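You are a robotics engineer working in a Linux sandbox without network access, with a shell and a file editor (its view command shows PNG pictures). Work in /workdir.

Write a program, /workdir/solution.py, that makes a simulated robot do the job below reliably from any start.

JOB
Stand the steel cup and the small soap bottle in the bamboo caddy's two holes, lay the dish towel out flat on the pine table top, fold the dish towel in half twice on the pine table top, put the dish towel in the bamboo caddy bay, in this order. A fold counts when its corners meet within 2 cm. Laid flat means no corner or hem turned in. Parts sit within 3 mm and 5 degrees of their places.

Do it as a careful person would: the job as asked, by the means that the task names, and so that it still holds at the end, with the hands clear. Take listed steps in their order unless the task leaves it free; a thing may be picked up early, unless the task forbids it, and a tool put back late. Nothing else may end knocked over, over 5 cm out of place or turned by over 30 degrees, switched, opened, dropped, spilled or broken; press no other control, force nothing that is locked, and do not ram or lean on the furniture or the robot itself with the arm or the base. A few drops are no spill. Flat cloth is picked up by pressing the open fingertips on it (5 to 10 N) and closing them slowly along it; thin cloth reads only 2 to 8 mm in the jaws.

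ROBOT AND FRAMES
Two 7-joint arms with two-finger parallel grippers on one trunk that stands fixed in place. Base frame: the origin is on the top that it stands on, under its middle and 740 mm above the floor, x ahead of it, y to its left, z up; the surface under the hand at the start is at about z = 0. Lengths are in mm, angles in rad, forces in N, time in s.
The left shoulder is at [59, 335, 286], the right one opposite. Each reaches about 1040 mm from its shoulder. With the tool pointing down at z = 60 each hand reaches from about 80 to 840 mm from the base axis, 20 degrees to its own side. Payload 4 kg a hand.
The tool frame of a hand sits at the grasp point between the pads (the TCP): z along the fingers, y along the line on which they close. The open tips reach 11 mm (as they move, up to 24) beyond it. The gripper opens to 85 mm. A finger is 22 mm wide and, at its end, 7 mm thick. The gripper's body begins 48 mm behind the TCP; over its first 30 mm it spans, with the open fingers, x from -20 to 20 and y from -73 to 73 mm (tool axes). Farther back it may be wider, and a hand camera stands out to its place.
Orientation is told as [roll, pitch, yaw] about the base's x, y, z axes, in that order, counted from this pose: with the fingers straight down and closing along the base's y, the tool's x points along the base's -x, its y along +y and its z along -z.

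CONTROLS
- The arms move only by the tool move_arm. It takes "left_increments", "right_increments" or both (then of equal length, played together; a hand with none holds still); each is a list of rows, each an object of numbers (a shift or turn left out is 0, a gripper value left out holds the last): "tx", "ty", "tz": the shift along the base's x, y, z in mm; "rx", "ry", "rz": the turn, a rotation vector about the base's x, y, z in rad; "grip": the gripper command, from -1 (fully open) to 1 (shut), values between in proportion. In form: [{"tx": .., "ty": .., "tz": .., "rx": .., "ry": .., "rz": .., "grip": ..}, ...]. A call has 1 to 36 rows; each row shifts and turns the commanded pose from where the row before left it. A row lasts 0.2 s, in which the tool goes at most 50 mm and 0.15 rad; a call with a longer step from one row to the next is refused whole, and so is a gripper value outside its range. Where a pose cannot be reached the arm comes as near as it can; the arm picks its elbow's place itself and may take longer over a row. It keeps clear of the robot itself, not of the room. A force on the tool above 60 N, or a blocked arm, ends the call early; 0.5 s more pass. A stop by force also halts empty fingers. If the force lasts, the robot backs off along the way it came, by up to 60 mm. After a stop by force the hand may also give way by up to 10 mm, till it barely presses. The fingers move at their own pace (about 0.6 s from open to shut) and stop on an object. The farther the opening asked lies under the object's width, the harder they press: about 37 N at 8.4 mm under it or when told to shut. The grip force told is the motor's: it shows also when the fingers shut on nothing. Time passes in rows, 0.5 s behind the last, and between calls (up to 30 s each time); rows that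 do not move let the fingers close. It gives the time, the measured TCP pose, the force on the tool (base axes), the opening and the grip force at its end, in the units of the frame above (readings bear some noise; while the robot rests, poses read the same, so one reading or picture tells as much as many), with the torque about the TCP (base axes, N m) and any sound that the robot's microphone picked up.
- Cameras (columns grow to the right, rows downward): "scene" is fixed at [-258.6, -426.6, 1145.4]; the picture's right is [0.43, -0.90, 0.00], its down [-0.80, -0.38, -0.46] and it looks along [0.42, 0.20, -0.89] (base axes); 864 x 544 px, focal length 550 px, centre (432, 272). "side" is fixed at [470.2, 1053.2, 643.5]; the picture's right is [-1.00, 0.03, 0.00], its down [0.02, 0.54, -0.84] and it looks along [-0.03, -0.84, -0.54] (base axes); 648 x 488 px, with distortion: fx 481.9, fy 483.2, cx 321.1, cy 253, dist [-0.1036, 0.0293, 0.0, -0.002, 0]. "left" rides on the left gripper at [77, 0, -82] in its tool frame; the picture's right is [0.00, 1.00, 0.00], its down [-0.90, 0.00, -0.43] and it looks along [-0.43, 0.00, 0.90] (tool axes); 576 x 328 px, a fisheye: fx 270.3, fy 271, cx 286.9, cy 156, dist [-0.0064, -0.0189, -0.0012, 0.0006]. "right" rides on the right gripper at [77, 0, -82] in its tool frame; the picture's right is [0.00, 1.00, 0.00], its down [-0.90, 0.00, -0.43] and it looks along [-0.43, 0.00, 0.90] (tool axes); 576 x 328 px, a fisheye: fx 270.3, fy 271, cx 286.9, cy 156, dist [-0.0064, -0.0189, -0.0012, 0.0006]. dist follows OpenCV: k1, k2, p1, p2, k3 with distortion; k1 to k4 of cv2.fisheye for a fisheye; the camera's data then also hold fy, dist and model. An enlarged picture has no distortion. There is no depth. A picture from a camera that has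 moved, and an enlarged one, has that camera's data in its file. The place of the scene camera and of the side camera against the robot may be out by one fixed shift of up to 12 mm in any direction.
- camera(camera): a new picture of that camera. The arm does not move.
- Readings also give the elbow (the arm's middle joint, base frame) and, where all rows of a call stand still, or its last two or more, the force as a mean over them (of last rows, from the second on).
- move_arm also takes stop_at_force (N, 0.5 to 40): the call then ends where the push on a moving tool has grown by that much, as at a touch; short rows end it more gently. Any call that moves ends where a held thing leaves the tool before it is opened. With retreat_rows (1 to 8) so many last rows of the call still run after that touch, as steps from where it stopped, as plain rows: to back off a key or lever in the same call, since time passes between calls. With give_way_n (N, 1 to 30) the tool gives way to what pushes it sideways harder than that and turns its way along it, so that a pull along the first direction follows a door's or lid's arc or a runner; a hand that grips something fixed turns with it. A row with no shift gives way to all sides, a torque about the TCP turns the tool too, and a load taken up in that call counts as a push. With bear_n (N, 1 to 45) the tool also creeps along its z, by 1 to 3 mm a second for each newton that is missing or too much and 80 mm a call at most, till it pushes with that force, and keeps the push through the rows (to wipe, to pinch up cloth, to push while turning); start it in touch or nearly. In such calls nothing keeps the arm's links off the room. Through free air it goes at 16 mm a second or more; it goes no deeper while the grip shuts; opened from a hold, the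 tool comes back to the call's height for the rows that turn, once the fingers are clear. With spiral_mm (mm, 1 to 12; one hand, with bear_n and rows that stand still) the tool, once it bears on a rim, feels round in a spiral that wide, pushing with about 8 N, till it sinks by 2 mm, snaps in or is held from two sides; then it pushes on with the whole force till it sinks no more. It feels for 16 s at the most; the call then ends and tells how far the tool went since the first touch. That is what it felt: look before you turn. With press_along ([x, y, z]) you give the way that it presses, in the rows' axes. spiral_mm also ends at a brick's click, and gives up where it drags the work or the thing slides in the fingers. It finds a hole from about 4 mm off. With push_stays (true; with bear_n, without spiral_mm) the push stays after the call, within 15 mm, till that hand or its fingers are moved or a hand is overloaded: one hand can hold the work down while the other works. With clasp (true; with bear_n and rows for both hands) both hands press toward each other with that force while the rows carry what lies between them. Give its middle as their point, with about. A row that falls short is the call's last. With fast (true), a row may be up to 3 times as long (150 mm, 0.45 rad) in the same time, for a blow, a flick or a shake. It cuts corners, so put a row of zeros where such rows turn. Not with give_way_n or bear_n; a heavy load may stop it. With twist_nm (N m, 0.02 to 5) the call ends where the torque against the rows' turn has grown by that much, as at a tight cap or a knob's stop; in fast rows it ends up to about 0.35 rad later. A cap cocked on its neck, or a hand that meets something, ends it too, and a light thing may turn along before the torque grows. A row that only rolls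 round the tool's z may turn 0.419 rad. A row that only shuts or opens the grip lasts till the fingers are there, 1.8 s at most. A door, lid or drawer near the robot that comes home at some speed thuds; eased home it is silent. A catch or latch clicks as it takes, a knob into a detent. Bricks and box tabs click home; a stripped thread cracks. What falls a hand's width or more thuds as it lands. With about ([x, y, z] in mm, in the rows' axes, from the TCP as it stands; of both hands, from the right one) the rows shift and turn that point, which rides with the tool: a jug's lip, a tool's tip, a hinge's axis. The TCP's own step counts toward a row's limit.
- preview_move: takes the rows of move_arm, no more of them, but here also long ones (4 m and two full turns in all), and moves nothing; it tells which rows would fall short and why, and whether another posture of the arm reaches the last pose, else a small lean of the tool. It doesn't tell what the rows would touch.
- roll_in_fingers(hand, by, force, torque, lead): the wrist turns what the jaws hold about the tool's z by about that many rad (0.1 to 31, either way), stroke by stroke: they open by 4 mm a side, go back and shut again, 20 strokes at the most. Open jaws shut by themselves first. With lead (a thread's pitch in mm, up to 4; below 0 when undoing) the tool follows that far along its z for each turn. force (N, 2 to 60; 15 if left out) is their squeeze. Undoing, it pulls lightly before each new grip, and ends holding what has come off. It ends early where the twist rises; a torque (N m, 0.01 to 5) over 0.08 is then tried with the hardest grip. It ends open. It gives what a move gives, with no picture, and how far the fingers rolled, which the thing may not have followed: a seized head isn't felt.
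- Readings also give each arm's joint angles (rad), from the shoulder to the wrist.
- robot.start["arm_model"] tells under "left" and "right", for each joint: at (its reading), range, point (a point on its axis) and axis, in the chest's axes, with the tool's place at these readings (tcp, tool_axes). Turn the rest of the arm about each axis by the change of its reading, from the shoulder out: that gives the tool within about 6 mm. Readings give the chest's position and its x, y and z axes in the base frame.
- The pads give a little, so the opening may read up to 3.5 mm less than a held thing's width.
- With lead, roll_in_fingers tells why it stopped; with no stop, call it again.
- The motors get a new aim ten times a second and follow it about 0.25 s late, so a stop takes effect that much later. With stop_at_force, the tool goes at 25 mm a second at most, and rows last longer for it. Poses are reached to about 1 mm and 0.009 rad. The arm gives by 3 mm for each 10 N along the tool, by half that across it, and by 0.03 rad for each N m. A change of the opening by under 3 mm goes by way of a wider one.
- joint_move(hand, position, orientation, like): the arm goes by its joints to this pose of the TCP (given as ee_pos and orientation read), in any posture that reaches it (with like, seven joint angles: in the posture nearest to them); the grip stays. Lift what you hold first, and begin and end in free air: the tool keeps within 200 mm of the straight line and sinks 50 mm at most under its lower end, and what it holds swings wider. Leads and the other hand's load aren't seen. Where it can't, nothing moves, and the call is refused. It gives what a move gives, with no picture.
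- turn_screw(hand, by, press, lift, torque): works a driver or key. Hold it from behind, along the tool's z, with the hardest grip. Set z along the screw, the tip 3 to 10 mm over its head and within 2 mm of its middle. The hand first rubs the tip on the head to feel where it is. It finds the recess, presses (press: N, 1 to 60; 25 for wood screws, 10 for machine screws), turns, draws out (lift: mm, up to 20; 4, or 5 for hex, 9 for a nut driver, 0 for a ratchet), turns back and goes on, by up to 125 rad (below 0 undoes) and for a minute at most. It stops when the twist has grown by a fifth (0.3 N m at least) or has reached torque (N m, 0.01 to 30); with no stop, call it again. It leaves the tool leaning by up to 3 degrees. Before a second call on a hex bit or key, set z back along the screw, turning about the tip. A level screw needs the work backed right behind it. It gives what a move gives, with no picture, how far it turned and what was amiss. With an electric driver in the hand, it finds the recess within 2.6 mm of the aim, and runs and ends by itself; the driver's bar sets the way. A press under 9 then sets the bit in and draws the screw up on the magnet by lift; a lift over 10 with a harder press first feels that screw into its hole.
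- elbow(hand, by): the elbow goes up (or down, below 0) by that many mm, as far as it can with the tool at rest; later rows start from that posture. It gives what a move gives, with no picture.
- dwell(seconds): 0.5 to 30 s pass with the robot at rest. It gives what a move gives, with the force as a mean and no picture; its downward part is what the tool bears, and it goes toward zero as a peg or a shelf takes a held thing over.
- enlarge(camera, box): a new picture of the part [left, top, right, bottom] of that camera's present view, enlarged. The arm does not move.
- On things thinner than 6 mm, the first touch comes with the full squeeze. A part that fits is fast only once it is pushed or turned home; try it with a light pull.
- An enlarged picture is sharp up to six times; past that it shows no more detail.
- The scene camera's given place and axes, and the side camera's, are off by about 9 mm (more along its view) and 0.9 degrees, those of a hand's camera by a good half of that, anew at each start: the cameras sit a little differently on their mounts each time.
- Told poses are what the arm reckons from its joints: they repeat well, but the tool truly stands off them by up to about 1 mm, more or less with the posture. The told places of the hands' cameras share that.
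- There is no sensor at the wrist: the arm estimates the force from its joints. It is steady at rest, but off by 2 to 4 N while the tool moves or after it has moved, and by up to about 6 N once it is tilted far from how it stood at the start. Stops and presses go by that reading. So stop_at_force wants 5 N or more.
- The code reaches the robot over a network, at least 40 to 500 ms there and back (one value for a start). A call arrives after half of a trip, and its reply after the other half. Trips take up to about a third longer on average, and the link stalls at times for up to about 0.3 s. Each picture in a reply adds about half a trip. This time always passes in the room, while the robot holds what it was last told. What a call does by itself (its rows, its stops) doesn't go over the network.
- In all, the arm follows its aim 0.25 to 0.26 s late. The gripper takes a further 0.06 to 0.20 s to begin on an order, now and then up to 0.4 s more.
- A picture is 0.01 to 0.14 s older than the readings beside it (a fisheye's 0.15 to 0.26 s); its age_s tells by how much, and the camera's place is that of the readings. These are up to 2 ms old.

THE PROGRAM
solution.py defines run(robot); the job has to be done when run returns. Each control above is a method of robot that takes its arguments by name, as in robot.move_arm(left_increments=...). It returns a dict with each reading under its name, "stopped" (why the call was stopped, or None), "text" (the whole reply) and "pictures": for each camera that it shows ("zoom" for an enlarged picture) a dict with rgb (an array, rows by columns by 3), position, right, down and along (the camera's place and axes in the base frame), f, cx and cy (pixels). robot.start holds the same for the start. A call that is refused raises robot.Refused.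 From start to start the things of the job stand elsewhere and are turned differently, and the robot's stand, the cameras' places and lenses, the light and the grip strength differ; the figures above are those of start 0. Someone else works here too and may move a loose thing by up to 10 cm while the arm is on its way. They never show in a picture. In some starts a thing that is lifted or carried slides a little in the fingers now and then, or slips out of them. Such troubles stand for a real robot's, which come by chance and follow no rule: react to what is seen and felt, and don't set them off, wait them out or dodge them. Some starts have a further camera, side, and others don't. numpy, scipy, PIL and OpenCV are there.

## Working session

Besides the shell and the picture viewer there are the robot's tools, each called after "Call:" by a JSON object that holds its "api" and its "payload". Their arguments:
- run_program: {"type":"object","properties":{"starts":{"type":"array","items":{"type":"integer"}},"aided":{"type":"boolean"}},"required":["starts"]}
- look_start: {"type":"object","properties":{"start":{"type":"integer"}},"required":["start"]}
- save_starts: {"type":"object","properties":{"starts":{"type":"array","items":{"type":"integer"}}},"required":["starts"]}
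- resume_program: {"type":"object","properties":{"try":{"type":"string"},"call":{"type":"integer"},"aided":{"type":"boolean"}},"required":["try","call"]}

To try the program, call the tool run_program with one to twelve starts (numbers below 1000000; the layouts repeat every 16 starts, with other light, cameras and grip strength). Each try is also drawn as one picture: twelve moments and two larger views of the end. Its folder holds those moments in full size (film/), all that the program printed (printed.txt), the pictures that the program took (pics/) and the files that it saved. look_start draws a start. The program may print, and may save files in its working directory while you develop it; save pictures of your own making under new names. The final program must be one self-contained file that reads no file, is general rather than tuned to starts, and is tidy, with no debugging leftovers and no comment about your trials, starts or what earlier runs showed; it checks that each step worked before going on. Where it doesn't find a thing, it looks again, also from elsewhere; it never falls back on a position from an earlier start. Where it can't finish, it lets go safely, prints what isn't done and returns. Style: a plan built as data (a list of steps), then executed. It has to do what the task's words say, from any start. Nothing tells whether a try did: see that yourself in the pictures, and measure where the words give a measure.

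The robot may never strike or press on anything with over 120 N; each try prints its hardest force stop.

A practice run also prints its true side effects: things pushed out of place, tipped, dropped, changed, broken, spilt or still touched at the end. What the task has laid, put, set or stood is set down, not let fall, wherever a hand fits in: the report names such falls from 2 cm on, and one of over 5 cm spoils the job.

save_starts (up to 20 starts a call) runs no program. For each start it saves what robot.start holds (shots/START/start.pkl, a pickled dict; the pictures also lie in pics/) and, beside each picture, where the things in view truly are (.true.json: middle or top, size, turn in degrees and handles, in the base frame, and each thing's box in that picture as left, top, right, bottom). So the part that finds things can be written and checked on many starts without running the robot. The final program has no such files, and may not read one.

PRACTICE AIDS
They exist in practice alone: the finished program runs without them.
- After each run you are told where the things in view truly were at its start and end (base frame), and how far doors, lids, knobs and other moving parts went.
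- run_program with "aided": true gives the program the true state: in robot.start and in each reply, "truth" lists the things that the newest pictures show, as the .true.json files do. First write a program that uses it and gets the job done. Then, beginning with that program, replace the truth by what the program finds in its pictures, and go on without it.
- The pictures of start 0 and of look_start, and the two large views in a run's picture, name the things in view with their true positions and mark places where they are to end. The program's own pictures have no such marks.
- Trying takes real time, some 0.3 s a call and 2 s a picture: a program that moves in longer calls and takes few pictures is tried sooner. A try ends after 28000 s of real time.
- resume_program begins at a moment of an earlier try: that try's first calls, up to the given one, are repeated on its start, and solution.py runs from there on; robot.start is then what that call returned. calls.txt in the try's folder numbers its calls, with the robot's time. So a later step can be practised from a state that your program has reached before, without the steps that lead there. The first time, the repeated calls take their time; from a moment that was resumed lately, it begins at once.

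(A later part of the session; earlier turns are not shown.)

```bash
cd /workdir; cat dev/p7_towel.py
```

```text
# ---------------------------------------------------------------- holding cloth

CORNER_INSET, RISE, LAYER = 14.0, 70.0, 2.0
SWEEP_GAP, SWEEP_LENGTH = 48.0, 62.0


def tips_at(xy, z, R, gap=0.0):
    """The pose that has the fingertips over a point, with their lowest edge at the height z."""
    tilt = 8 * abs(R[2, 0]) + (gap / 2 + 5) * abs(R[2, 1])
    return Pose(at(xy, z + tilt) - tip_reach(gap) * R[:, 2], R, gap)


def levelled(R):
    """The upright frame nearest to this one."""
    axis = np.cross(R[:, 2], -UP)
    return turn(unit(axis) * np.arccos(np.clip(-R[2, 2], -1, 1))) @ R


def with_rise(poses):
    return [*poses, poses[-1].shifted(RISE * UP, FULL_GAP)]


def sweeping(xy, z, R, way, lean):
    """Poses in which the hinder one of the open fingers strokes a hem that was turned back out again."""
    return [tips_at(xy, z, R, SWEEP_GAP), tips_at(xy + SWEEP_LENGTH * way, z, tipped(R, way, lean), SWEEP_GAP)]


@dataclass(frozen=True)
class Bite:
    """How far inside an edge the inner finger comes down, and how wide the fingers stand.

    The outer finger stands lower by `step`; the hand follows it by the share `follow` of its closing.
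    """
    depth: float
    gap: float
    step: float = 0.0
    follow: float = 0.0


HEM_BITE, MIDDLE_BITE = Bite(42, 48), Bite(20, 40)


@dataclass
class Pinch:
    """A hold across an edge or a line of the cloth."""
    hand: str
    edge: np.ndarray
    inward: np.ndarray
    heading: float
    lean: float
    bite: Bite

    def middle(self, gap=0.0):
        bite = self.bite
        return self.edge + (bite.depth - bite.gap / 2 + bite.follow * (bite.gap - gap) / 2) * self.inward

    def closing(self, gap, z=0.0):
        R = tipped(grip_frame(self.heading, self.lean), self.inward, self.bite.step / (max(gap, 14) + 7))
        return tips_at(self.middle(gap), z, R, gap)

    def approach(self):
        down = self.closing(self.bite.gap)
        return [down.shifted(-95 * down.R[:, 2], FULL_GAP), down.shifted(18 * UP, down.gap), down]

    def turned(self, inward):
        """The upright frame in which the held cloth runs from the fingers in this direction."""
        return grip_frame(self.heading + wrap(bearing(inward) - bearing(self.inward)))


def pinches(hand, edge, inward, bite=HEM_BITE):
    """The ways of pinching an edge at a point, the squarest first."""
    for skew, lean in ((0, 0), (0, 0.25), (0, -0.25), (0, 0.5), (0, -0.5), (0.35, 0.3), (-0.35, 0.3),
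                       (0.35, -0.3), (-0.35, -0.3), (0.35, 0.55), (-0.35, 0.55)):
        angle = bearing(inward) + skew
        for heading in sorted(wrap(angle + np.array([-0.5, 0.5]) * np.pi), key=lambda h: abs(h - 0.3 * SIDES[hand])):
            yield Pinch(hand, edge, toward(angle), heading, lean, bite)


class ClothHands:
    """Looks at the towel, pinches it and lets it go."""

    def __init__(self, site):
        self.site, self.body, self.eyes = site, site.body, site.eyes
        self.spot, self.cloth = None, None

    @property
    def home(self):
        """The middle of the near hem of the towel where it is laid out."""
        beside_caddy = self.site.caddy.place(CADDY_HALF * [[1, 1], [1, -1], [-1, 1], [-1, -1]])[:, 1].max()
        return np.array([min(self.body.room.back - TOWEL_WIDTH - 80, 320.0), max(beside_caddy + TOWEL_LENGTH / 2 + 60, 0.0)])

    def park(self, hand, farther=0.0):
        """Takes a hand out of the way, to its own side."""
        body, here, middle = self.body, self.body.pose(hand), self.home[1] + SIDES[hand] * farther
        if SIDES[hand] * (here.p[1] - middle) > 290 and here.p[2] > 150:
            return
        headings = sorted(HEADINGS, key=lambda h: abs(wrap(h - bearing(here.R[:, 0]))))
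        if not body.go_to_any(hand, (Pose(np.array([x, middle + SIDES[hand] * y, 180.0]),
                                          tipped(grip_frame(heading), AHEAD, 0.2), FULL_GAP)
                                     for heading, y, x in product(headings, (310, 360), (460, 400, 520)))):
            raise Trouble(f"the {hand} hand finds no place to wait")

    def rough_spots(self):
        """Places at which to look for the towel, the likeliest first."""
        room = self.body.room
        if self.spot is not None:
            yield self.spot
        cloth = Cloth([View(self.body.robot.camera(camera="scene")["pictures"]["scene"])], room)
        if cloth.area > 1500:
            yield cloth.middle()
        for behind, beside in product((280, 480), (950, 650, 350)):
            yield np.array([room.back - behind, room.right + beside])

    def survey(self, height=410.0):
        """Looks at the towel from above, from more places if it does not show whole."""
        for spot in self.rough_spots():
            hand, views = "left" if spot[1] > self.home[1] - 170 else "right", []
            self.park(other_hand(hand))
            for _ in range(4):
                views.append(self.eyes.look(hand, spot, height))
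                cloth = Cloth(views, self.body.room)
                hidden = cloth.cut_off() if cloth.area > 3000 else []
                if len(hidden) < 4:
                    break
                spot = hidden[np.argmax(np.linalg.norm(hidden - spot, axis=1))]
                spot = spot + 90 * unit(cloth.middle() - spot)
            if cloth.area > 3000:
                self.spot, self.cloth = cloth.middle(), cloth
                return cloth
        raise Trouble("the towel is not in sight")

    def holds(self, hand):
        return 0.6 < self.body.gap(hand) < 25

    def check_holds(self, hands):
        if not all(self.holds(hand) for hand in hands):
            raise Trouble("the towel is not in the fingers")

    def tips(self, hand):
        here = self.body.pose(hand)
        return here.p + tip_reach(self.body.gap(hand)) * here.R[:, 2]

    def plan(self, hand, ways):
        """Of the ways (pinch, poses after it, ...), the first with room for the arm; None if there is none."""
        plan = self.body.choose(hand, ((way[0].approach(), with_rise(way[1]), way) for way in ways), enough=12)
        return plan and plan[2]

    def touch(self, hand, down):
        """Lowers the fingertips onto the table or the cloth."""
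        self.body.move({hand: [down.shifted(18 * UP, down.gap)]}, stride=30)
        if not self.body.move({hand: [down.shifted(-8 * UP)]}, stride=5, stop_at_force=6):
            raise Trouble("the fingertips met no table")

    def set_on(self, pinch, later, *_, stripes=False):
        """Sets the open fingers on the place of a pinch after a close look at it; gives how far off it lay."""
        body, hand = self.body, pinch.hand
        body.reach(hand, pinch.approach(), with_rise(later))
        shift = self.cloth.shift_to(Cloth([self.eyes.picture(hand)], body.room), pinch.edge, stripes=stripes)
        note("take", hand, pinch.edge.round(), round(pinch.heading, 1), pinch.lean, shift)
        if shift is None:
            shift = np.zeros(2)
        pinch.edge = pinch.edge + shift
        self.touch(hand, pinch.approach()[-1])
        return shift

    def close(self, *held):
        """Closes the fingers slowly while they bear on the cloth, and lifts them a little."""
        rows = {}
        for pinch in held:
            poses = [pinch.closing(gap) for gap in np.linspace(pinch.bite.gap, 0, 10)]
            rows[pinch.hand] = [{"tx": 0.0}] + [{**row_between(a, b), "tz": 0.0} for a, b in zip(poses, poses[1:])]
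        self.body.play(rows, bear_n=V.get('press', 7), press_along=[0, 0, -1])
        self.body.play({hand: [{"tz": 6.0}, {"tz": 6.0}, {"tx": 0.0}] for hand in rows})
        note("gap", [self.body.gap(hand) for hand in rows])
        self.check_holds(rows)

    def release(self, hands, curled=(), way=None, z=LAYER):
        """Opens the fingers and rises; the hands in `curled` first stroke the held edge out along `way`, at the height z."""
        body, places = self.body, {hand: self.tips(hand)[:2] for hand in hands}
        body.play({hand: [{"grip": grip_for(gap)} for gap in np.linspace(0, SWEEP_GAP, 5)[1:]] for hand in hands})
        if curled:
            body.move_somehow([{hand: [with_rise(sweeping(places[hand], z, body.pose(hand).R, way, lean))
                                       for lean in (0.45, 0.3, 0.15, 0.0)] for hand in curled}], 2, stride=8)
        self.rise(hands)

    def rise(self, hands):
        body = self.body
        body.move({hand: [body.pose(hand).shifted(35 * UP), body.pose(hand).shifted(RISE * UP, FULL_GAP)]
                   for hand in hands}, stride=25)

    def let_go(self):
        """Sets down whatever the hands still hold, and lifts them clear."""
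        body = self.body
        holding = [hand for hand in HANDS if self.holds(hand)]
        if any(self.tips(hand)[2] > 30 for hand in holding):
            def lowered(hand, ahead):
                xy, R = self.tips(hand)[:2], body.pose(hand).R
                if ahead:
                    xy = self.home + [ahead, xy[1] - self.home[1] if len(holding) > 1 else SIDES[hand] * 150]
                return [[tips_at(xy, 8, frame)] for frame in (levelled(R), R)]

            body.move_somehow(({hand: lowered(hand, ahead) for hand in holding} for ahead in (80, 170, 0)), stride=25)
        for hand in sorted(HANDS, key=lambda hand: -body.pose(hand).p[2]):
            here = body.pose(hand)
            if body.gap(hand) < FULL_GAP - 5 or here.p[2] < 80:
                tops = [here.at_height(max(here.p[2], z)).shifted(at(aside * unit(self.home + [140, 0] - here.p[:2]), 0))
                        for aside, z in product((0, 60), (110, 170))]
                body.move_somehow([{hand: [[Pose(here.p, here.R, gap)] * 3 + [top, Pose(top.p, top.R, FULL_GAP)]
                                           for gap, top in product((max(body.gap(hand), 45), 15), tops)]}])


# ---------------------------------------------------------------- spreading the towel

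HANG_HEIGHT, TAUT = TOWEL_WIDTH + 15, 196.0


def hem_point(cloth, corner):
    """The point of the long hem at which a corner is held: as near to it as the cloth is wide enough."""
    first = CORNER_INSET + 1.5 * np.clip(corner.blunt - 5, 0, 12)
    for inset in np.arange(first, 50, 6):
        line = corner.p + inset * corner.long + np.arange(-30, 75, 1.5)[:, None] * corner.short
        covered = np.flatnonzero(cloth.grid.read(cloth.cover, line) > 0.5)
        if len(covered) * 1.5 > HEM_BITE.depth + 5:
            return line[covered[0]]
    return corner.p + 30 * corner.long


def turns_over(hand, corner):
    """Whether the towel is turned over when this hand lays it out by this corner."""
    return SIDES[hand] * (across(corner.long) @ corner.short) < 0


def faults(sides):
    """The corners of an open towel that do not lie flat."""
    found = []
    for side, end in product(range(2), repeat=2):
        corner, across_it, along_it = sides[side][end], sides[1 - side][end], sides[side][1 - end]
        narrow = dist(corner.p, across_it.p) < TOWEL_WIDTH - 12 and corner.score < across_it.score + 0.15
        short = dist(corner.p, along_it.p) < TOWEL_LENGTH - 14
        if narrow or short or corner.blunt > 7 or corner.score < 0.4:
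            found.append(corner)
    return found


class Spreader:
    """Lays the towel out flat."""

    def __init__(self, hands):
        self.hands, self.body = hands, hands.body

    def liking(self, hem):
        """The merit of a hem for laying the towel out; some chance in it keeps a vain try from being repeated."""
        merit, ends = hem
        return merit - 0.4 * sum(turns_over(*pair) for pair in zip(HANDS, ends)) + 0.5 * self.body.random.random()

    def pull(self, cloth):
        """Draws a tip at the side of a heap across the table, which opens the heap."""
        hands, middle, home, outline = self.hands, cloth.middle(), self.hands.home, cloth.outline()
        side = "right" if middle[1] > home[1] + 60 else "left"
        way = unit(home + [160, 380 if side == "left" else -200] - middle)
        goal = middle + min(V['pull'], (middle[1] - home[1] + 200) / abs(way[1]) if side == "right" else np.inf) * way
        length = unit(np.subtract(*max(combinations(outline[::12], 2), key=lambda ends: dist(*ends))))
        aside = unit(2 * np.copysign(1, across(length) @ way) * across(length) + way)
        tips = sorted(cloth.tips(), key=lambda tip: -tip.p @ aside - 60 * tip.score)
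        holds = [(hem_point(cloth, tip), tip.short) for tip in tips if (tip.p - middle) @ aside > 15]
        holds.insert(min(len(holds), 1), (outline[np.argmax(outline @ aside)], -aside))
        holds.append((outline[np.argmax(outline @ way)], -way))

        def plans(hand, hold):
            for pinch in pinches(hand, *hold):
                frame = pinch.turned(pinch.inward - way)
                yield pinch, [pinch.closing(0, 40), tips_at((pinch.middle() + goal) / 2, V['pullz'], frame),
                              tips_at(goal - 40 * way, 40, frame), tips_at(goal, 8, frame)]

        for hold, hand in product(holds, (side, other_hand(side))):
            hands.park(other_hand(hand), 170 * (side == "right"))
            plan = hands.plan(hand, plans(hand, hold))
            if plan:
                break
        else:
            raise Trouble("no side of the towel is in reach")
        note("pull", hand, goal.round())
        hands.set_on(*plan)
        hands.close(plan[0])
        self.body.move({hand: plan[1]}, stride=25)
        hands.release([hand])
        hands.spot = goal - 200 * way

    def laying(self, hand, heading, half, leans):
        """Poses that hang the towel before the wall, draw it toward the robot onto the table and sweep its hem out."""
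        end, y = self.hands.home + [HEM_BITE.depth, SIDES[hand] * half]
        far, (high, low, last) = min(end + TOWEL_WIDTH + 60, self.body.room.back - 32), leans
        marks = ((far - 30, HANG_HEIGHT + 10, high), (far, HANG_HEIGHT - 20, high), (end + 50, 25, low + 0.2), (end, 8, low))
        poses = [tips_at((x, y), z, tipped(grip_frame(heading), AHEAD, angle)) for x, z, angle in marks]
        return poses + sweeping(np.array([end, y]), LAYER, poses[-1].R, -AHEAD, last)

    def doubling(self, hand, heading, half, leans, slid=0.0):
        """Poses that hang the towel, draw its lower half onto the table toward the robot and lay the upper half back over it."""
        fold, y = self.hands.home + [V['foldx'], SIDES[hand] * half]
        far, (high, low, last), rest = min(fold + 260, self.body.room.back - 32), leans, TOWEL_WIDTH / 2 - HEM_BITE.depth
        end = fold + TOWEL_WIDTH / 2 - 30 + slid
        marks = ((far - 30, HANG_HEIGHT + 10, high), (far, HANG_HEIGHT - 20, high), (fold + 20, rest + 16, low + 0.2), (fold - 10, rest + 10, low + 0.1),
                 (fold + 0.55 * rest, 0.72 * rest, last + 0.1), (end - 14, 28, last), (end, 8 + LAYER, last))
        return [tips_at((x, y), z, tipped(grip_frame(heading), AHEAD, angle)) for x, z, angle in marks]

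    def lifting(self, hand, heading, half, over):
        """The pose in which the hanging towel leaves the table over this place."""
        return tips_at(over + [0, SIDES[hand] * half], HANG_HEIGHT, tipped(grip_frame(heading), AHEAD, 0.9))

    def plan_hang(self, hand, corner, half, over, landing, bite):
        """A pinch at a corner, the poses after it and the heading at which to hold the hem; None if out of reach."""
        def plans():
            for pinch in pinches(hand, hem_point(self.hands.cloth, corner), corner.short, bite):
                heading = -SIDES[hand] * np.pi / 2 * np.sign(toward(pinch.heading) @ corner.long)
                for leans in ((1.05, 0.0, 0.0), (1.05, -0.15, 0.2)):
                    yield pinch, [pinch.closing(0, 50), self.lifting(hand, heading, half, over),
                                  *landing(hand, heading, 191, leans)], heading

        return self.hands.plan(hand, plans())

    def hang(self, ends, landing, bite=HEM_BITE):
        """Lifts the towel by two tips and draws the hem between them taut.

        Gives the headings of the hands and half their distance, or None if the tips are out of reach.
        """
        hands, body, cloth = self.hands, self.body, self.hands.cloth
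        if ends[0].p[1] - ends[1].p[1] < 150:
            return None
        hands.park("left")
        half = min(dist(*(hem_point(cloth, corner) for corner in ends)) / 2 - 15, 170)
        at_wall = np.array([body.room.back - 70, hands.home[1]])
        trailing = np.minimum(2 * cloth.middle() - (ends[0].p + ends[1].p) / 2, [at_wall[0], np.inf])
        for share in (0.9, 0.6, 0.3, 0.0):
            over = at_wall + share * (trailing - at_wall)
            plans = {hand: self.plan_hang(hand, corner, half, over, landing, bite) for hand, corner in zip(HANDS, ends)}
            if all(plans.values()):
                break
        else:
            return None
        hands.set_on(*plans["left"])
        plans["right"] = self.plan_hang("right", ends[1], half, over, landing, bite)
        if not plans["right"]:
            hands.rise(["left"])
            return None
        hands.set_on(*plans["right"])
        hands.close(*(plan[0] for plan in plans.values()))
        headings = {hand: plan[2] for hand, plan in plans.items()}
        for lifts in (2, 1):
            ways = {hand: [[*plans[hand][1][:lifts], *way] for way in self.landings(landing, hand, headings[hand], half)]
                    for hand in HANDS}
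            if body.try_moves(ways, lifts + 1, stride=30):
                break
        else:
            raise Trouble("the arms have no room to lift the towel")
        body.move({hand: [body.pose(hand).shifted([0, SIDES[hand] * (TAUT - half), 0])] for hand in HANDS},
                  stride=4, stop_at_force=5.5)
        half = (hands.tips("left")[1] - hands.tips("right")[1]) / 2
        note("taut", round(2 * half))
        hands.check_holds(HANDS)
        return headings, half - 3

    @staticmethod
    def landings(landing, hand, heading, half, **more):
        for low, last, high in product((0.0, -0.15, -0.3), (0.0, 0.2), (1.05, 0.85, 1.2)):
            yield with_rise(landing(hand, heading, half, (high, low, last), **more))

    def land(self, held, landing, first, count, **more):
        headings, half = held
        ways = {hand: (way[first:] for way in self.landings(landing, hand, headings[hand], half, **more)) for hand in HANDS}
        if not self.body.try_moves(ways, count, stride=20):
            raise Trouble("the arms have no room to lay the towel down")

    def lay(self, ends, bite=HEM_BITE):
        """Lays the towel out by two tips; False if they are out of reach."""
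        hands, curled = self.hands, [hand for hand, corner in zip(HANDS, ends) if turns_over(hand, corner)]
        note("lay", curled)
        held = self.hang(ends, self.laying, bite)
        if held:
            self.land(held, self.laying, 1, 3)
            hands.release(HANDS, curled, -AHEAD, 2.5)
            hands.spot = hands.home + [TOWEL_WIDTH / 2, 0]
        return bool(held)
```

```bash
cd /workdir; cat dev/devlib.py dev/xlib.py dev/elib.py dev/e25.py dev/nip2.py dev/e26.py dev/e12.py dev/mk.sh
```

```text
import pickle, time
SQ=[124,0,452,328]
class Dev:
    """wraps robot: keeps truth and logs"""
    def __init__(s,robot):
        s.r=robot; s.start=robot.start; s.Refused=robot.Refused; s.th={}; s.shots=[]; s.log=[]; s.tag=''; s.t=0; s.last=robot.start
        s.note(robot.start)
    def note(s,res):
        for t in res.get('truth') or []: s.th[t['name']]=t
    def __getattr__(s,name):
        f=getattr(s.r,name)
        def g(**kw):
            res=f(**kw); s.note(res)
            if 'time_s' in res: s.t=res['time_s']; s.last=res
            s.log.append(dict(name=name,kw=kw,tag=s.tag,state={a:b for a,b in res.items() if a not in('pictures','arm_model')}))
            if name in('camera','enlarge'):
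                for k,p in res['pictures'].items():
                    q=dict(p); q['rgb']=cv2.imencode('.png',np.ascontiguousarray(p['rgb']))[1]
                    s.shots.append(dict(tag=s.tag,cam=kw['camera'],kind=name,pic=q,truth=res.get('truth'),t=s.t,
                        state={a:b for a,b in s.last.items() if a not in('pictures','text','truth','arm_model')}))
            return res
        return g
    def save(s):
        pickle.dump(s.shots,open('shots.pkl','wb')); pickle.dump(s.log,open('log.pkl','wb'))
def say(b,tag,hands=HANDS):
    r=b.state
    print(tag,'t',r['time_s'],(r['stopped'] or '')[:60],*[f"| {h[0]} {r[h+'_ee_pos']} F{r[h+'_wrist_force']} g{r[h+'_finger_gap']} q{np.round(r[h+'_joint angles'],1).tolist()}" for h in hands],flush=True)

def note(*a):
    with open('notes.txt','a') as f: print(*a,file=f)
class X:
    def __init__(s,robot):
        s.d=d=Dev(robot); s.b=b=Body(d)
        if 'pine table top' not in d.th or 'bamboo caddy' not in d.th or 'dish towel' not in d.th: d.camera(camera='scene'); d.shots.clear()
        s.T=T=np.array(d.th['pine table top']['top']); b.room=Room(T[0]+390,T[1]-610)
        s.C=T[:2]+[60,-320]; b.room.put('caddy',s.C,40,(168,103)); s.Y=max(T[1]+30,0); s.off={}
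    def W(s): return s.d.th['dish towel']
    def own(s): return np.array(s.W()['own_corners'])
    def show(s,tag):
        w=s.W(); c=s.own(); note(tag,int(s.d.t),'|'.join(' '.join(map(str,p)) for p in c.astype(int)),'o',w['lies_open'],'top',int(w['top_z']),'s',*np.linalg.norm(c-np.roll(c,-1,0),axis=1).round().astype(int).tolist())
    def look(s,h,xy,z,tag,headings=(0,0.5,-0.5,1,-1,1.5,-1.5),quiet=False):
        plans=[([Pose(at(xy,z)-grip_frame(hd,l)@[77,0,-82],grip_frame(hd,l),85)],()) for l in (0.44,0.2) for hd in headings]
        p=s.b.choose(h,plans)
        if p is None: raise Trouble('no look')
        s.b.reach(h,p[0]); s.b.move({h:p[0]},rest=1); s.d.tag=tag
        v=View(s.d.enlarge(camera=h,box=SQ)['pictures']['zoom'],gap=s.b.gap(h))
        if s.off.get(h) is None: s.off[h]=mount_offset(v)
        v.mount(s.off[h] if s.off[h] is not None else np.zeros(6))
        if not quiet: s.show(tag)
        return v
    def snap(s,tag,p=None,cam='scene',r=110):
        d=s.d; d.tag=tag
        if cam=='scene':
            pic=dict(rgb=np.zeros((2,2,3)),f=550,cx=432,cy=272,position=[-258.6,-426.6,1145.4],right=[.43,-.9,0],down=[-.8,-.38,-.46],along=[.42,.2,-.89])
            u=View(pic).pixels(np.array(s.W()['centre'] if p is None else p,float))
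            u=np.clip(u,[r,r],[864-r,544-r]); d.enlarge(camera='scene',box=[int(u[0]-r),int(u[1]-r),int(u[0]+r),int(u[1]+r)])
        else: d.camera(camera=cam)
        s.show(tag)
    def pinch_plans(s,h,p,headings,later,gap=40,leans=(0,0.25,-0.25,0.5)):
        for lean in leans:
            for hd in headings:
                R=grip_frame(hd,lean); tip=R@[-np.sign(lean)*8,0,23]
                for lt in later(hd):
                    yield ([Pose(at(p,80)-tip,R,gap),Pose(at(p,0)-tip,R)],[Pose(at(p,60)-tip,R,0)]+lt,hd,lean)
    def pinch(s,h,plan,gap=40,force=7,say=True):
        b=s.b; path,later=plan[:2]; b.reach(h,path,later); low=path[1]
        b.move({h:[low.shifted([0,0,16])]}); b.move({h:[low.shifted([0,0,-8])]},stride=5,stop_at_force=6)
        b.play({h:[{'grip':grip_for(x)} for x in np.linspace(gap-4,0,8)]+[{'grip':1}]*2},bear_n=force,press_along=[0,0,-1])
        if say: print('pinch',h,np.round(plan[2:],2).tolist(),b.pose(h).p.tolist(),'gap',b.gap(h),flush=True)

def closeup(x,h,P,tag,heads,elev=1.0,far=170,half=45):
    """camera looks at P from the elevation elev, travelling along one of the headings"""
    b=x.b; P=np.array(P,float)
    def poses():
        for hd in heads:
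            ray=at(toward(hd)*np.cos(elev),-np.sin(elev)); R=grip_frame(hd,CAMERA_TILT-0.25+np.pi/2-elev)
            yield Pose(P-far*ray-R@CAMERA_PLACE,R,85)
    if not b.go_to_any(h,poses()): note('no closeup',tag); return
    po=b.pose(h); loc=CAMERA_AXES@(po.R.T@(P-po.p)-CAMERA_PLACE); u=np.array([287,156])+270*loc[:2]/loc[2]; r=270*half/far
    x.d.tag=tag; x.d.enlarge(camera=h,box=[int(u[0]-r),max(int(u[1]-r),0),int(u[0]+r),max(int(u[1]-r),0)+int(2*r)]); x.show(tag); x.d.tag='w'
def side(x,P,tag,half=50,cam='side'):
    d=x.d
    if cam not in x.off: d.tag='cam'; x.off[cam]=View(d.camera(camera=cam)['pictures'][cam]); d.shots.pop()
    v=x.off[cam]; P=np.array(P() if callable(P) else P,float); u=v.pixels(P); r=v.focal[0]*half/dist(P,v.position)
    d.tag=tag; d.enlarge(camera=cam,box=[int(u[0]-r),int(u[1]-r),int(u[0]-r)+int(2*r),int(u[1]-r)+int(2*r)]); x.show(tag); d.tag='w'
def press_plan(t,h,P,heading,gap=0.,moves=()):
    def ps():
        for lean in (0,0.25,0.5,-0.25):
            for hd in sorted(wrap(heading+np.array([0,np.pi])),key=abs):
                dn=tips_at(P,0,grip_frame(hd,lean),gap); yield [dn.shifted(90*UP,gap),dn],[dn.shifted(at(m,0)) for m in moves]
    pl=t.body.choose(h,ps(),10)
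    if pl is None: raise Trouble('no press plan')
    t.body.reach(h,*pl); return pl[0][1]
def touch(b,h,dn):
    b.move({h:[dn.shifted(16*UP,dn.gap)]},stride=30); b.move({h:[dn.shifted(-8*UP)]},stride=5,stop_at_force=6)
def drag(b,h,moves,force,step=6,spin=0):
    rows=[{'tx':0}]*2
    for m in moves:
        n=max(int(np.linalg.norm(m[:2])/step),int(abs(m[2])/.12) if len(m)>2 else 0,1); rows+=[{'tx':m[0]/n,'ty':m[1]/n,'rz':(m[2] if len(m)>2 else 0)/n}]*n
    return b.play({h:rows},bear_n=force,press_along=[0,0,-1])
def far_near(x):
    c=x.own()[:,:2]; far,near=((1,2),(0,3)) if c[1,0]+c[2,0]>c[0,0]+c[3,0] else ((0,3),(1,2))
    if c[far[0],1]<c[far[1],1]: far,near=far[::-1],near[::-1]
    return far,near
def hand_pics(x,tag,box=(187,40,387,240)):
    x.d.tag=tag
    for h in HANDS: x.d.enlarge(camera=h,box=list(box))
    x.show(tag); x.d.tag='w'
V={}
class FakeSite:
    def __init__(s,x):
        s.body=x.b; s.eyes=Eyes(x.b); s.caddy=Caddy(x.C,0.)
        for v in (CUP,BOTTLE): x.b.room.put(v.name,s.caddy.place(v.hole),6+v.height,rounding=v.radius)
        for hand,chain in x.b.chains.items(): x.b.room.put(hand+' pillar',chain.points[1],chain.points[1,2]+55,rounding=50)
def setup(robot):
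    x=X(robot); d=x.d
    if 'rgb' not in d.start.get('pictures',{}).get('left',{}): d.start=dict(d.start,pictures={'left':{'rgb':np.zeros((328,576,3))}})
    x.rng=x.b.random=np.random.default_rng(int(abs(sum(x.W()['centre']))*10+abs(robot.start['left_ee_pos'][0])*10)); x.n=0; x.ch=lambda *a:a[x.rng.integers(len(a))]
    return x,ClothHands(FakeSite(x))
def pairs(x):
    c=x.own(); pair=lambda i,j:round(dist(c[i],c[j])); return f'PAIRS {pair(0,1)} {pair(2,3)} ALL {max(pair(i,j) for i,j in combinations(range(4),2))}'
def look(x,t,tag,z=410.):
    cl=t.survey(z); x.n+=1; x.d.shots[-1]['tag']=tag=f'{tag}{x.n}' if tag=='spread' else tag; x.show(f'== {tag} call {len(x.d.log)}')
    if tag[0]!='s' or tag[1]=='t': note(f'   box',np.round(cl.box()[1:3]),pairs(x))
    return cl
def peek(x,t,h,tag):
    x.d.tag=tag; v=t.eyes.picture(h); x.d.tag='w'; x.show(tag); return v
def truly_flat(x):
    c=x.own(); D=lambda i,j:dist(c[i],c[j]); return min(D(0,3),D(1,2))>397 and min(D(0,1),D(2,3))>277 and min(D(0,2),D(1,3))>484 and x.W()['lies_open']>=.97
V={}
class FakeSite:
    def __init__(s,x):
        s.body=x.b; s.eyes=Eyes(x.b); s.caddy=Caddy(x.C,0.)
        for v in (CUP,BOTTLE): x.b.room.put(v.name,s.caddy.place(v.hole),6+v.height,rounding=v.radius)
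        for hand,chain in x.b.chains.items(): x.b.room.put(hand+' pillar',chain.points[1],chain.points[1,2]+55,rounding=50)
def setup(robot):
    x=X(robot); d=x.d
    if 'rgb' not in d.start.get('pictures',{}).get('left',{}): d.start=dict(d.start,pictures={'left':{'rgb':np.zeros((328,576,3))}})
    x.rng=x.b.random=np.random.default_rng(int(abs(sum(x.W()['centre']))*10+abs(robot.start['left_ee_pos'][0])*10)); x.n=0; x.ch=lambda *a:a[x.rng.integers(len(a))]
    return x,ClothHands(FakeSite(x))
def pairs(x):
    c=x.own(); pair=lambda i,j:round(dist(c[i],c[j])); return f'PAIRS {pair(0,1)} {pair(2,3)} ALL {max(pair(i,j) for i,j in combinations(range(4),2))}'
def look(x,t,tag,z=410.):
    cl=t.survey(z); x.n+=1; x.d.shots[-1]['tag']=tag=f'{tag}{x.n}' if tag=='spread' else tag; x.show(f'== {tag} call {len(x.d.log)}')
    if tag[0]!='s' or tag[1]=='t': note(f'   box',np.round(cl.box()[1:3]),pairs(x))
    return cl
def peek(x,t,h,tag):
    x.d.tag=tag; v=t.eyes.picture(h); x.d.tag='w'; x.show(tag); return v
def truly_flat(x):
    c=x.own(); D=lambda i,j:dist(c[i],c[j]); return min(D(0,3),D(1,2))>397 and min(D(0,1),D(2,3))>277 and min(D(0,2),D(1,3))>484 and x.W()['lies_open']>=.97
def iron(x,t):
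    c=x.own(); i=np.argmax(c[:,2]); b=x.b
    if c[i,2]<12: return
    inw=unit(unit(c[(i+1)%4,:2]-c[i,:2])+unit(c[(i-1)%4,:2]-c[i,:2])); h='left' if c[i,1]>c[:,1].mean() else 'right'; t.park(other_hand(h)); P=c[i,:2]
    def ps():
        for lean in (0,.25,-.25):
            for hd in sorted(wrap(bearing(inw)+np.array([-.5,.5])*np.pi),key=abs):
                R=grip_frame(hd,lean); yield [tips_at(P+32*inw,90,R),tips_at(P+32*inw,12,R),tips_at(P+2*inw,6,R)],()
    pl=b.choose(h,ps(),8)
    if pl is None: return
    b.reach(h,*pl); b.move({h:pl[0][1:]},stride=10); F=x.ch(12,30); b.play({h:[{'tx':0.}]*36},bear_n=F,press_along=[0,0,-1]); peek(x,t,h,f'iron{F}'); t.rise([h]); look(x,t,'ironed')
def spread(x,t,S,need_near):
    last=None; ironed=False; vain=0
    for _ in range(12):
        cl=look(x,t,'spread'); share=cl.area/TOWEL_LENGTH/TOWEL_WIDTH; flat=truly_flat(x)
        if flat and last=='flip' and not ironed and V['iron']: ironed=True; iron(x,t); cl=t.cloth
        if flat and (last=='near' or last and not need_near): return cl
        if x.d.t>V['cap']: break
        try:
            if share>.8:
                near,far=cl.sides(); c=x.own(); farc=c[np.argsort(c[:,0])[2:]]
                hems=[near,far] if last!='near' or (not vain and dist(*farc)>402 and cl.box()[2]>275) else [far,near]; vain=last=='near' and hems[0] is near
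            else: hems=[e for _,e in sorted(cl.hems() if share>.32 else [],key=S.liking)[:-4:-1]]
            last=None
            for e in hems:
                if S.lay(e): last='flip' if turns_over('left',e[0]) else 'near'; break
            else: S.pull(cl)
        except Trouble as e: note('TROUBLE',e); t.let_go()
    raise Trouble('not flat')
def lower_hem(x):
    c=x.own(); return c[np.argsort(c[:,2])[:2]]
def fold_s(x,t,S):
    held=S.hang(t.cloth.sides()[1],S.doubling)
    if not held: raise Trouble('no S plan')
    S.land(held,S.doubling,1,4); x.b.play({h:[{'tx':0.}]*2 for h in HANDS})
    for h in HANDS: peek(x,t,h,'mid1'+h[0])
    slid=lower_hem(x)[:,0].mean()-(t.home[0]+V['foldx']+TOWEL_WIDTH/2)+2; note('slid',round(slid))
    S.land(held,S.doubling,5,2,slid=slid); peek(x,t,'left','land1'); t.release(HANDS); t.spot=t.home+[V['foldx']+73,0]
def folding(pinch,goal,z,end_lean):
    way,half=unit(goal-pinch.edge),dist(goal,pinch.edge)/2
    end,top=goal-pinch.bite.depth*way,0.88*(half-pinch.bite.depth)
    marks=((pinch.middle()+8*way,22,0),(goal-half*way,top,.5),(end-45*way,z+50,.9),(end-14*way,z+20,1),(end,z,1))
    return [tips_at(xy,height,tipped(pinch.turned(way),way,share*end_lean)) for xy,height,share in marks]
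def fold_c(x,t):
    b=x.b; near,far=t.cloth.sides(); plans={}; goals={}; t.park('left'); ins=V['inset1']
    for h,n,f in zip(HANDS,near,far):
        goals[h]=g=n.p+ins*n.long
        def ps():
            for p,lean in product(pinches(h,f.p+ins*f.long,f.short),(0.,.2)):
                path=folding(p,g,10,lean); yield p,[*path,*sweeping(g-42*f.short,4.5,path[-1].R,f.short,lean)],lean
        plans[h]=t.plan(h,ps())
        if not plans[h]: raise Trouble('no C plan')
    for h in HANDS: t.set_on(*plans[h])
    t.close(*(p[0] for p in plans.values())); before=(lambda c:c[np.argsort(c[:,0])[:2]])(x.own())[:,0].mean()
    b.move({h:folding(plans[h][0],goals[h],10,plans[h][2])[:3] for h in HANDS},stride=18,rest=2)
    for h in HANDS: peek(x,t,h,'mid1'+h[0])
    slid=lower_hem(x)[:,0].mean()-before; note('slid',round(slid))
    b.move({h:folding(plans[h][0],goals[h]+[slid+4,0],10,plans[h][2])[3:] for h in HANDS},stride=14,rest=1); peek(x,t,'left','land1')
    t.release(HANDS,HANDS,-AHEAD,4.5); t.spot=t.home+[80,0]
def strip(x,t):
    cl=t.cloth; middle,_,width,along=cl.box(); v=across(along); v=v*np.sign(v@(x.own()[:,:2].mean(0)-middle)); return cl,middle,width,along,v
def fold2_c(x,t):
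    b=x.b; cl,middle,width,along,v=strip(x,t); bite=Bite(*V['bite2']); z=8
    edge,goal=(cl.edge_at(middle+(width/2-V['inset2'])*v,w) for w in (-along,along))
    def ps(h):
        for lean,p in product(V['lean2'],pinches(h,edge,along,bite)): yield p,folding(p,goal,z+6,lean),lean
    for h in HANDS[::-1] if middle[1]<10 else HANDS:
        t.park(other_hand(h),130); plan=t.plan(h,ps(h))
        if plan: break
    else: raise Trouble('no plan 2')
    p,_,lean=plan; end=lambda:lower_hem(x)[:,1].mean(); before=np.sort(x.own()[:,1])[:2].mean(); t.set_on(*plan); t.close(p)
    b.move({h:folding(p,goal,z+6,lean)[:3]},stride=16,rest=2); peek(x,t,h,'mid2'); slid=end()-before; note('slid',round(slid),'lean',lean)
    b.move({h:folding(p,goal+[0,slid],z+6,lean)[3:]},stride=14,rest=1); peek(x,t,h,'land2')
    b.play({h:[{'grip':grip_for(g)} for g in (12,25,40,50)]}); b.move({h:[b.pose(h).shifted(at(30*along,25)),b.pose(h).shifted(at(35*along,70),FULL_GAP)]},stride=20)
    t.spot=middle+TOWEL_LENGTH/4*along
def fold2_s(x,t):
    b=x.b; cl,middle,width,along,v=strip(x,t); bite=Bite(*V['bite2']); h='right'; t.park('left',130); way=np.array([0.,1.])
    edge=cl.edge_at(middle+(width/2-V['inset2'])*v,along); H=TOWEL_LENGTH-bite.depth; rest=TOWEL_LENGTH/2-bite.depth
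    def path(p,high,xx,slid=0.):
        fold=np.array([xx,t.home[1]+70]); end=fold-(TOWEL_LENGTH/2-30)*way+slid*way; fr=p.turned(way)
        marks=((p.middle(),40,0),(p.middle()+40*way,200,high/2),(fold-290*way,H+35,high),(fold-20*way,rest+20,.3),(fold+10*way,rest+12,.2),(fold-.75*rest*way,.5*rest,0),(end+14*way,32,0),(end,14,0))
        return [tips_at(xy,z,tipped(fr,way,a)) for xy,z,a in marks]
    plan=t.plan(h,((p,path(p,high,xx),high,xx) for p,xx,high in product(list(pinches(h,edge,-along,bite))[:6],(edge[0],edge[0]-60),(1.0,.6,1.3,0.))))
    if not plan: note('no S2 plan'); return fold2_c(x,t)
    p,_,high,xx=plan; t.set_on(*plan); t.close(p)
    b.move({h:path(p,high,xx)[:3]},stride=25,rest=3); peek(x,t,h,'hang2'); b.move({h:path(p,high,xx)[3:6]},stride=18,rest=2); peek(x,t,h,'mid2')
    slid=lower_hem(x)[:,1].mean()-(t.home[1]+70-TOWEL_LENGTH/2); note('slid',round(slid),high,round(xx))
    b.move({h:path(p,high,xx,slid)[6:]},stride=14,rest=1); peek(x,t,h,'land2'); t.release([h]); t.spot=np.array([xx,t.home[1]-30])
def packet(x,t):
    cl=t.cloth; middle,_,width,out=cl.box(); c=x.own()[:,:2].mean(0)-middle; out=out*np.sign(out@c); v=across(out)*np.sign(across(out)@c); return cl,middle,width,out,v
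def heights(x,t):
    b=x.b; cl,middle,width,out,v=packet(x,t); edge=cl.edge_at(middle,-v); h='right'; t.park('left'); res=[]
    pl=b.choose(h,(([tips_at(edge,60,grip_frame(hd)),tips_at(edge,0,grip_frame(hd))],()) for hd in HEADINGS),8); b.reach(h,*pl); R=pl[0][0].R
    for d in (-30,40):
        b.move({h:[tips_at(edge+d*v,40,R)]}); t.touch(h,tips_at(edge+d*v,0,R))
        for F in (4,10): b.play({h:[{'tx':0.}]*7},bear_n=F,press_along=[0,0,-1]); res.append((round(t.tips(h)[2],1),b.force(h)[2]))
        b.move({h:[b.pose(h).shifted(40*UP)]})
    note('heights',res); t.rise([h])
def carry(x,t,bay,k):
    b=x.b; cl,middle,width,out,v=packet(x,t); h='right'; depth=x.ch(40,48); bite=Bite(depth,depth+8,x.ch(5,7,9),x.ch(1,1,.6)); inset=x.ch(40,60); lean3=x.ch(0.,.3)
    edge=cl.edge_at(middle+(width/2-inset)*v,out); H=TOWEL_LENGTH/2-depth; t.park('left',100); note('carry',bite,inset,lean3)
    way=AHEAD if bay else np.array([0.,-1.]); side=across(way)*((edge-middle)@across(out)); floor=CADDY_FLOOR*bay
    tail=(t.site.caddy.place(BAY_MIDDLE) if bay else t.home+[120,-40])-TOWEL_LENGTH/4*way+side
    def ps():
        for p,lean,low in product(pinches(h,edge,-out,bite),(0.,.3,-.3),(0.,-.2)):
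            fr=p.turned(-way)
            yield p,[p.closing(0,30),tips_at(p.middle()-.5*H*out,.65*H,p.turned(-out)),tips_at(p.middle()-.9*H*out,H+70,tipped(p.turned(-out),AHEAD,lean)),
                tips_at(tail+30*way,H+70,tipped(fr,way,lean)),tips_at(tail+4*way,H+16,tipped(fr,way,lean)),tips_at(tail+.55*H*way,.62*H,tipped(fr,way,low)),tips_at(tail+(H+6)*way,floor+10,tipped(fr,way,lean3))]
    b.target='caddy'; plan=t.plan(h,ps())
    if not plan: raise Trouble('no carry plan')
    t.set_on(*plan); t.close(plan[0]); b.move({h:plan[1][:1]},stride=15,rest=1); peek(x,t,h,f'grip{k}')
    b.move({h:plan[1][1:4]},stride=22,rest=2); b.move({h:plan[1][4:]},stride=14,rest=1); peek(x,t,h,f'land{k}'); t.release([h]); b.target=None; t.spot=tail-side+100*way
def variants(x):
    V.update(cap=420,pull=400,pullz=90,foldx=40,iron=x.ch(0,1),f1=x.ch('S','S','C'),f2=x.ch('S','C'),inset1=x.ch(20,40),inset2=x.ch(73,90),bite2=x.ch((40,48,2,.3),(42,50,3,1)),lean2=(-.6,-.3,0.))
def run(robot):
    x,t=setup(robot); S=Spreader(t); variants(x); note({k:V[k] for k in('f1','f2','inset1','inset2','bite2')})
    try:
        spread(x,t,S,V['f1']=='S'); fold_s(x,t,S) if V['f1']=='S' else fold_c(x,t); look(x,t,'fold1')
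        (fold2_s if V['f2']=='S' else fold2_c)(x,t); look(x,t,'fold2',330)
        if x.d.t<380: heights(x,t)
        for k in (3,4,5):
            bay=k==5 or x.d.t>520; carry(x,t,bay,k); look(x,t,f'stow{k}',330)
            if bay or x.W()['lies_open']>.32: break
    except Trouble as e: print('TROUBLE',e); note('END',e)
    finally: x.d.save()
def nip(x,t,P,inward,tag,gap=85,out=6,step=3.7,keep=0.,follow=1.,F=7,n=18,h='right',mid=True,tilt=0.,lift=50,base=0.,back=True,end=0.):
    """outer finger's face starts `out` outside P; keep=1 holds the step while closing, 0 holds the tilt"""
    b=x.b; P=np.array(P,float); inward=unit(inward)
    def pose(g,hd,lean):
        a=tilt+(1-keep)*step/(gap+7)+keep*step/(max(g,14)+7)
        return tips_at(P+(gap/2-out+follow*(gap-g)/2)*inward,base,tipped(grip_frame(hd,lean),inward,a),g)
    def ps():
        for lean in (0,.25,-.25):
            for hd in sorted(wrap(bearing(inward)+np.array([-.5,.5])*np.pi),key=abs):
                d=pose(gap,hd,lean); yield [d.shifted(80*UP,gap),d],[pose(0,hd,lean).shifted(90*UP)],hd,lean
    pl=b.choose(h,ps(),8); b.reach(h,*pl[:2]); hd,lean=pl[2:]
    t.touch(h,pl[0][1]); b.play({h:[{'tx':0.}]*4},bear_n=F,press_along=[0,0,-1]); z0=b.pose(h).p[2]-pl[0][1].p[2]
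    poses=[pose(g,hd,lean) for g in np.linspace(gap,end,n+1)]; rows=[{**row_between(a,c),'tz':0.} for a,c in zip(poses,poses[1:])]
    if mid:
        k=n//3; b.play({h:rows[:k]},bear_n=F,press_along=[0,0,-1]); peek(x,t,h,tag+'m'); rows=rows[k:]
    b.play({h:rows},bear_n=F,press_along=[0,0,-1]); z1=b.pose(h).p[2]-poses[-1].p[2]
    b.play({h:[{'tz':6.,'grip':1}]*2+[{'tx':0.}]}); g=b.gap(h); b.move({h:[b.pose(h).shifted((lift-12)*UP)]},stride=12,rest=1); peek(x,t,h,tag+'u')
    print(tag,'z',round(z0,1),round(z1,1),'gap',g,x.own().round().astype(int).tolist(),flush=True)
    if back:
        b.move({h:[b.pose(h).shifted((8-lift)*UP)]},stride=12); t.release([h]); peek(x,t,h,tag+'r'); print('   back',x.own().round().astype(int).tolist(),pairs(x),flush=True)
def anchor(x,t,h,P,heading,F=4):
    b=x.b; P=np.array(P,float)
    def ps():
        for tl in (.3,0.):
            for hd in sorted(wrap(heading+np.array([0,np.pi])),key=abs):
                R=tipped(grip_frame(hd),[0,-SIDES[h]],tl); yield [tips_at(P,90,R),tips_at(P,3,R)],()
    pl=b.choose(h,ps(),8); b.reach(h,*pl); b.move({h:[pl[0][1].shifted(25*UP,0)]},stride=30); b.move({h:[pl[0][1].shifted(-3*UP)]},stride=8)
def lower_tip(R,gap):
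    s=-np.sign(R[2,1]); return R@[0,s*gap/2,tip_reach(gap)]
def scoop(x,t,h,P,inward,tag,alpha=.6,gap=40,deep=30,F=4,free=None,rise=0.):
    b=x.b; P=np.array(P,float); inward=unit(inward)
    def pose(R,d,z,g): return Pose(at(P+d*inward,z+7*np.cos(alpha))-lower_tip(R,g),R,g)
    def ps():
        for hd in sorted(wrap(bearing(inward)+np.array([-.5,.5])*np.pi),key=abs):
            R=tipped(grip_frame(hd),inward,np.pi/2-alpha); yield [pose(R,-25,70,gap),pose(R,-15,0,gap),pose(R,deep,0,gap)],[pose(R,deep,100,0)],R
    pl=b.choose(h,ps(),5); b.reach(h,*pl[:2]); R=pl[2]; b.move({h:[pose(R,-15,16,gap)]},stride=30); b.move({h:[pose(R,-15,-8,gap)]},stride=5,stop_at_force=5.5)
    z0=b.pose(h).p[2]-pose(R,0,0,gap).p[2]; peek(x,t,h,tag+'0')
    n=int((deep+15)/3); b.play({h:[{'tx':0.,'tz':.8}]+[{'tx':3*inward[0],'ty':3*inward[1],'tz':rise*(k>7)} for k in range(n)]+[{'tx':0.}]}); peek(x,t,h,tag+'1')
    zz=rise*(n-8); b.move({h:[pose(R,deep,3+zz,g) for g in np.linspace(gap,0,7)[1:]]},rest=3); peek(x,t,h,tag+'2'); g=b.gap(h)
    if free: free()
    b.move({h:[b.pose(h).shifted(50*UP)]},stride=12,rest=1); peek(x,t,h,tag+'3')
    print(tag,'z',round(z0,1),'gap',g,x.own().round().astype(int).tolist(),pairs(x),flush=True); return R
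def C(x,tag): print(tag,x.own().round().astype(int).tolist(),pairs(x),flush=True)
def push(x,t,h,P,way,far,tag,gap=85,z=1.5,stride=8):
    b=x.b; P=np.array(P,float); way=unit(way)
    def ps():
        for lean in (0,.25,-.25):
            for hd in sorted(wrap(bearing(way)+np.array([0,np.pi])),key=abs):
                R=grip_frame(hd,lean); yield [tips_at(P-25*way,80,R,gap),tips_at(P-25*way,z,R,gap),tips_at(P+(far-11)*way,z,R,gap)],()
    pl=b.choose(h,ps(),8); b.reach(h,*pl); b.move({h:pl[0][1:2]},stride=15); b.move({h:pl[0][2:]},stride=stride,rest=1); peek(x,t,h,tag); C(x,tag)
    b.move({h:[b.pose(h).shifted(at(-15*way,5)),b.pose(h).shifted(at(-20*way,80))]},stride=20)
def run(robot):
    x,t=setup(robot); b=x.b
    try:
        t.park('left',100)
        nip(x,t,[520,-182],[0,1],'a',gap=50,out=6,step=3.0,keep=0,F=10,n=12)
        y=x.own()[:,1].min()
        nip(x,t,[520,y-1],[0,1],'b',gap=44,out=6,step=3.0,keep=0,F=10,n=12,follow=0)
    finally: x.d.save()
NAMES={CUP:'steel brush cup',BOTTLE:'small soap bottle'}
def run(robot):
    d=Dev(robot); b=Body(d); eyes=Eyes(b); site=Site(b,eyes); P=Porter(site)
    def tv(tag):
        note(tag,round(d.t),*[(d.th.get(n,{}).get('centre'),d.th.get(n,{}).get('tilt')) for n in NAMES.values()],'tcp',b.pose('right').p,b.gap('right'),{v.name:p.round() for v,p in site.places.items()},site.caddy and site.caddy.middle.round(1))
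    try:
        d.tag='survey'; site.survey(); tv('survey'); T=d.th['pine table top']['top']; note('room',b.room.back-T[0]-390,b.room.right-T[1]+613)
        for v in (CUP,BOTTLE):
            for k in range(4):
                d.tag=v.name
                try: P.stand(v); tv('ok'); break
                except Trouble as e: tv('fail'); print('trouble',round(d.t),e); note('trouble',e); d.camera(camera='right')
        if any(l['kw'].get('spiral_mm') for l in d.log): print('spiral')
    except Trouble as e: print('TROUBLE',e)
    finally: d.save()
#!/bin/bash
cd /workdir; for n in "$@"; do cat dev/$n.py; echo; done > solution.py; python3 -c "import solution" && echo built; rm -rf __pycache__
```

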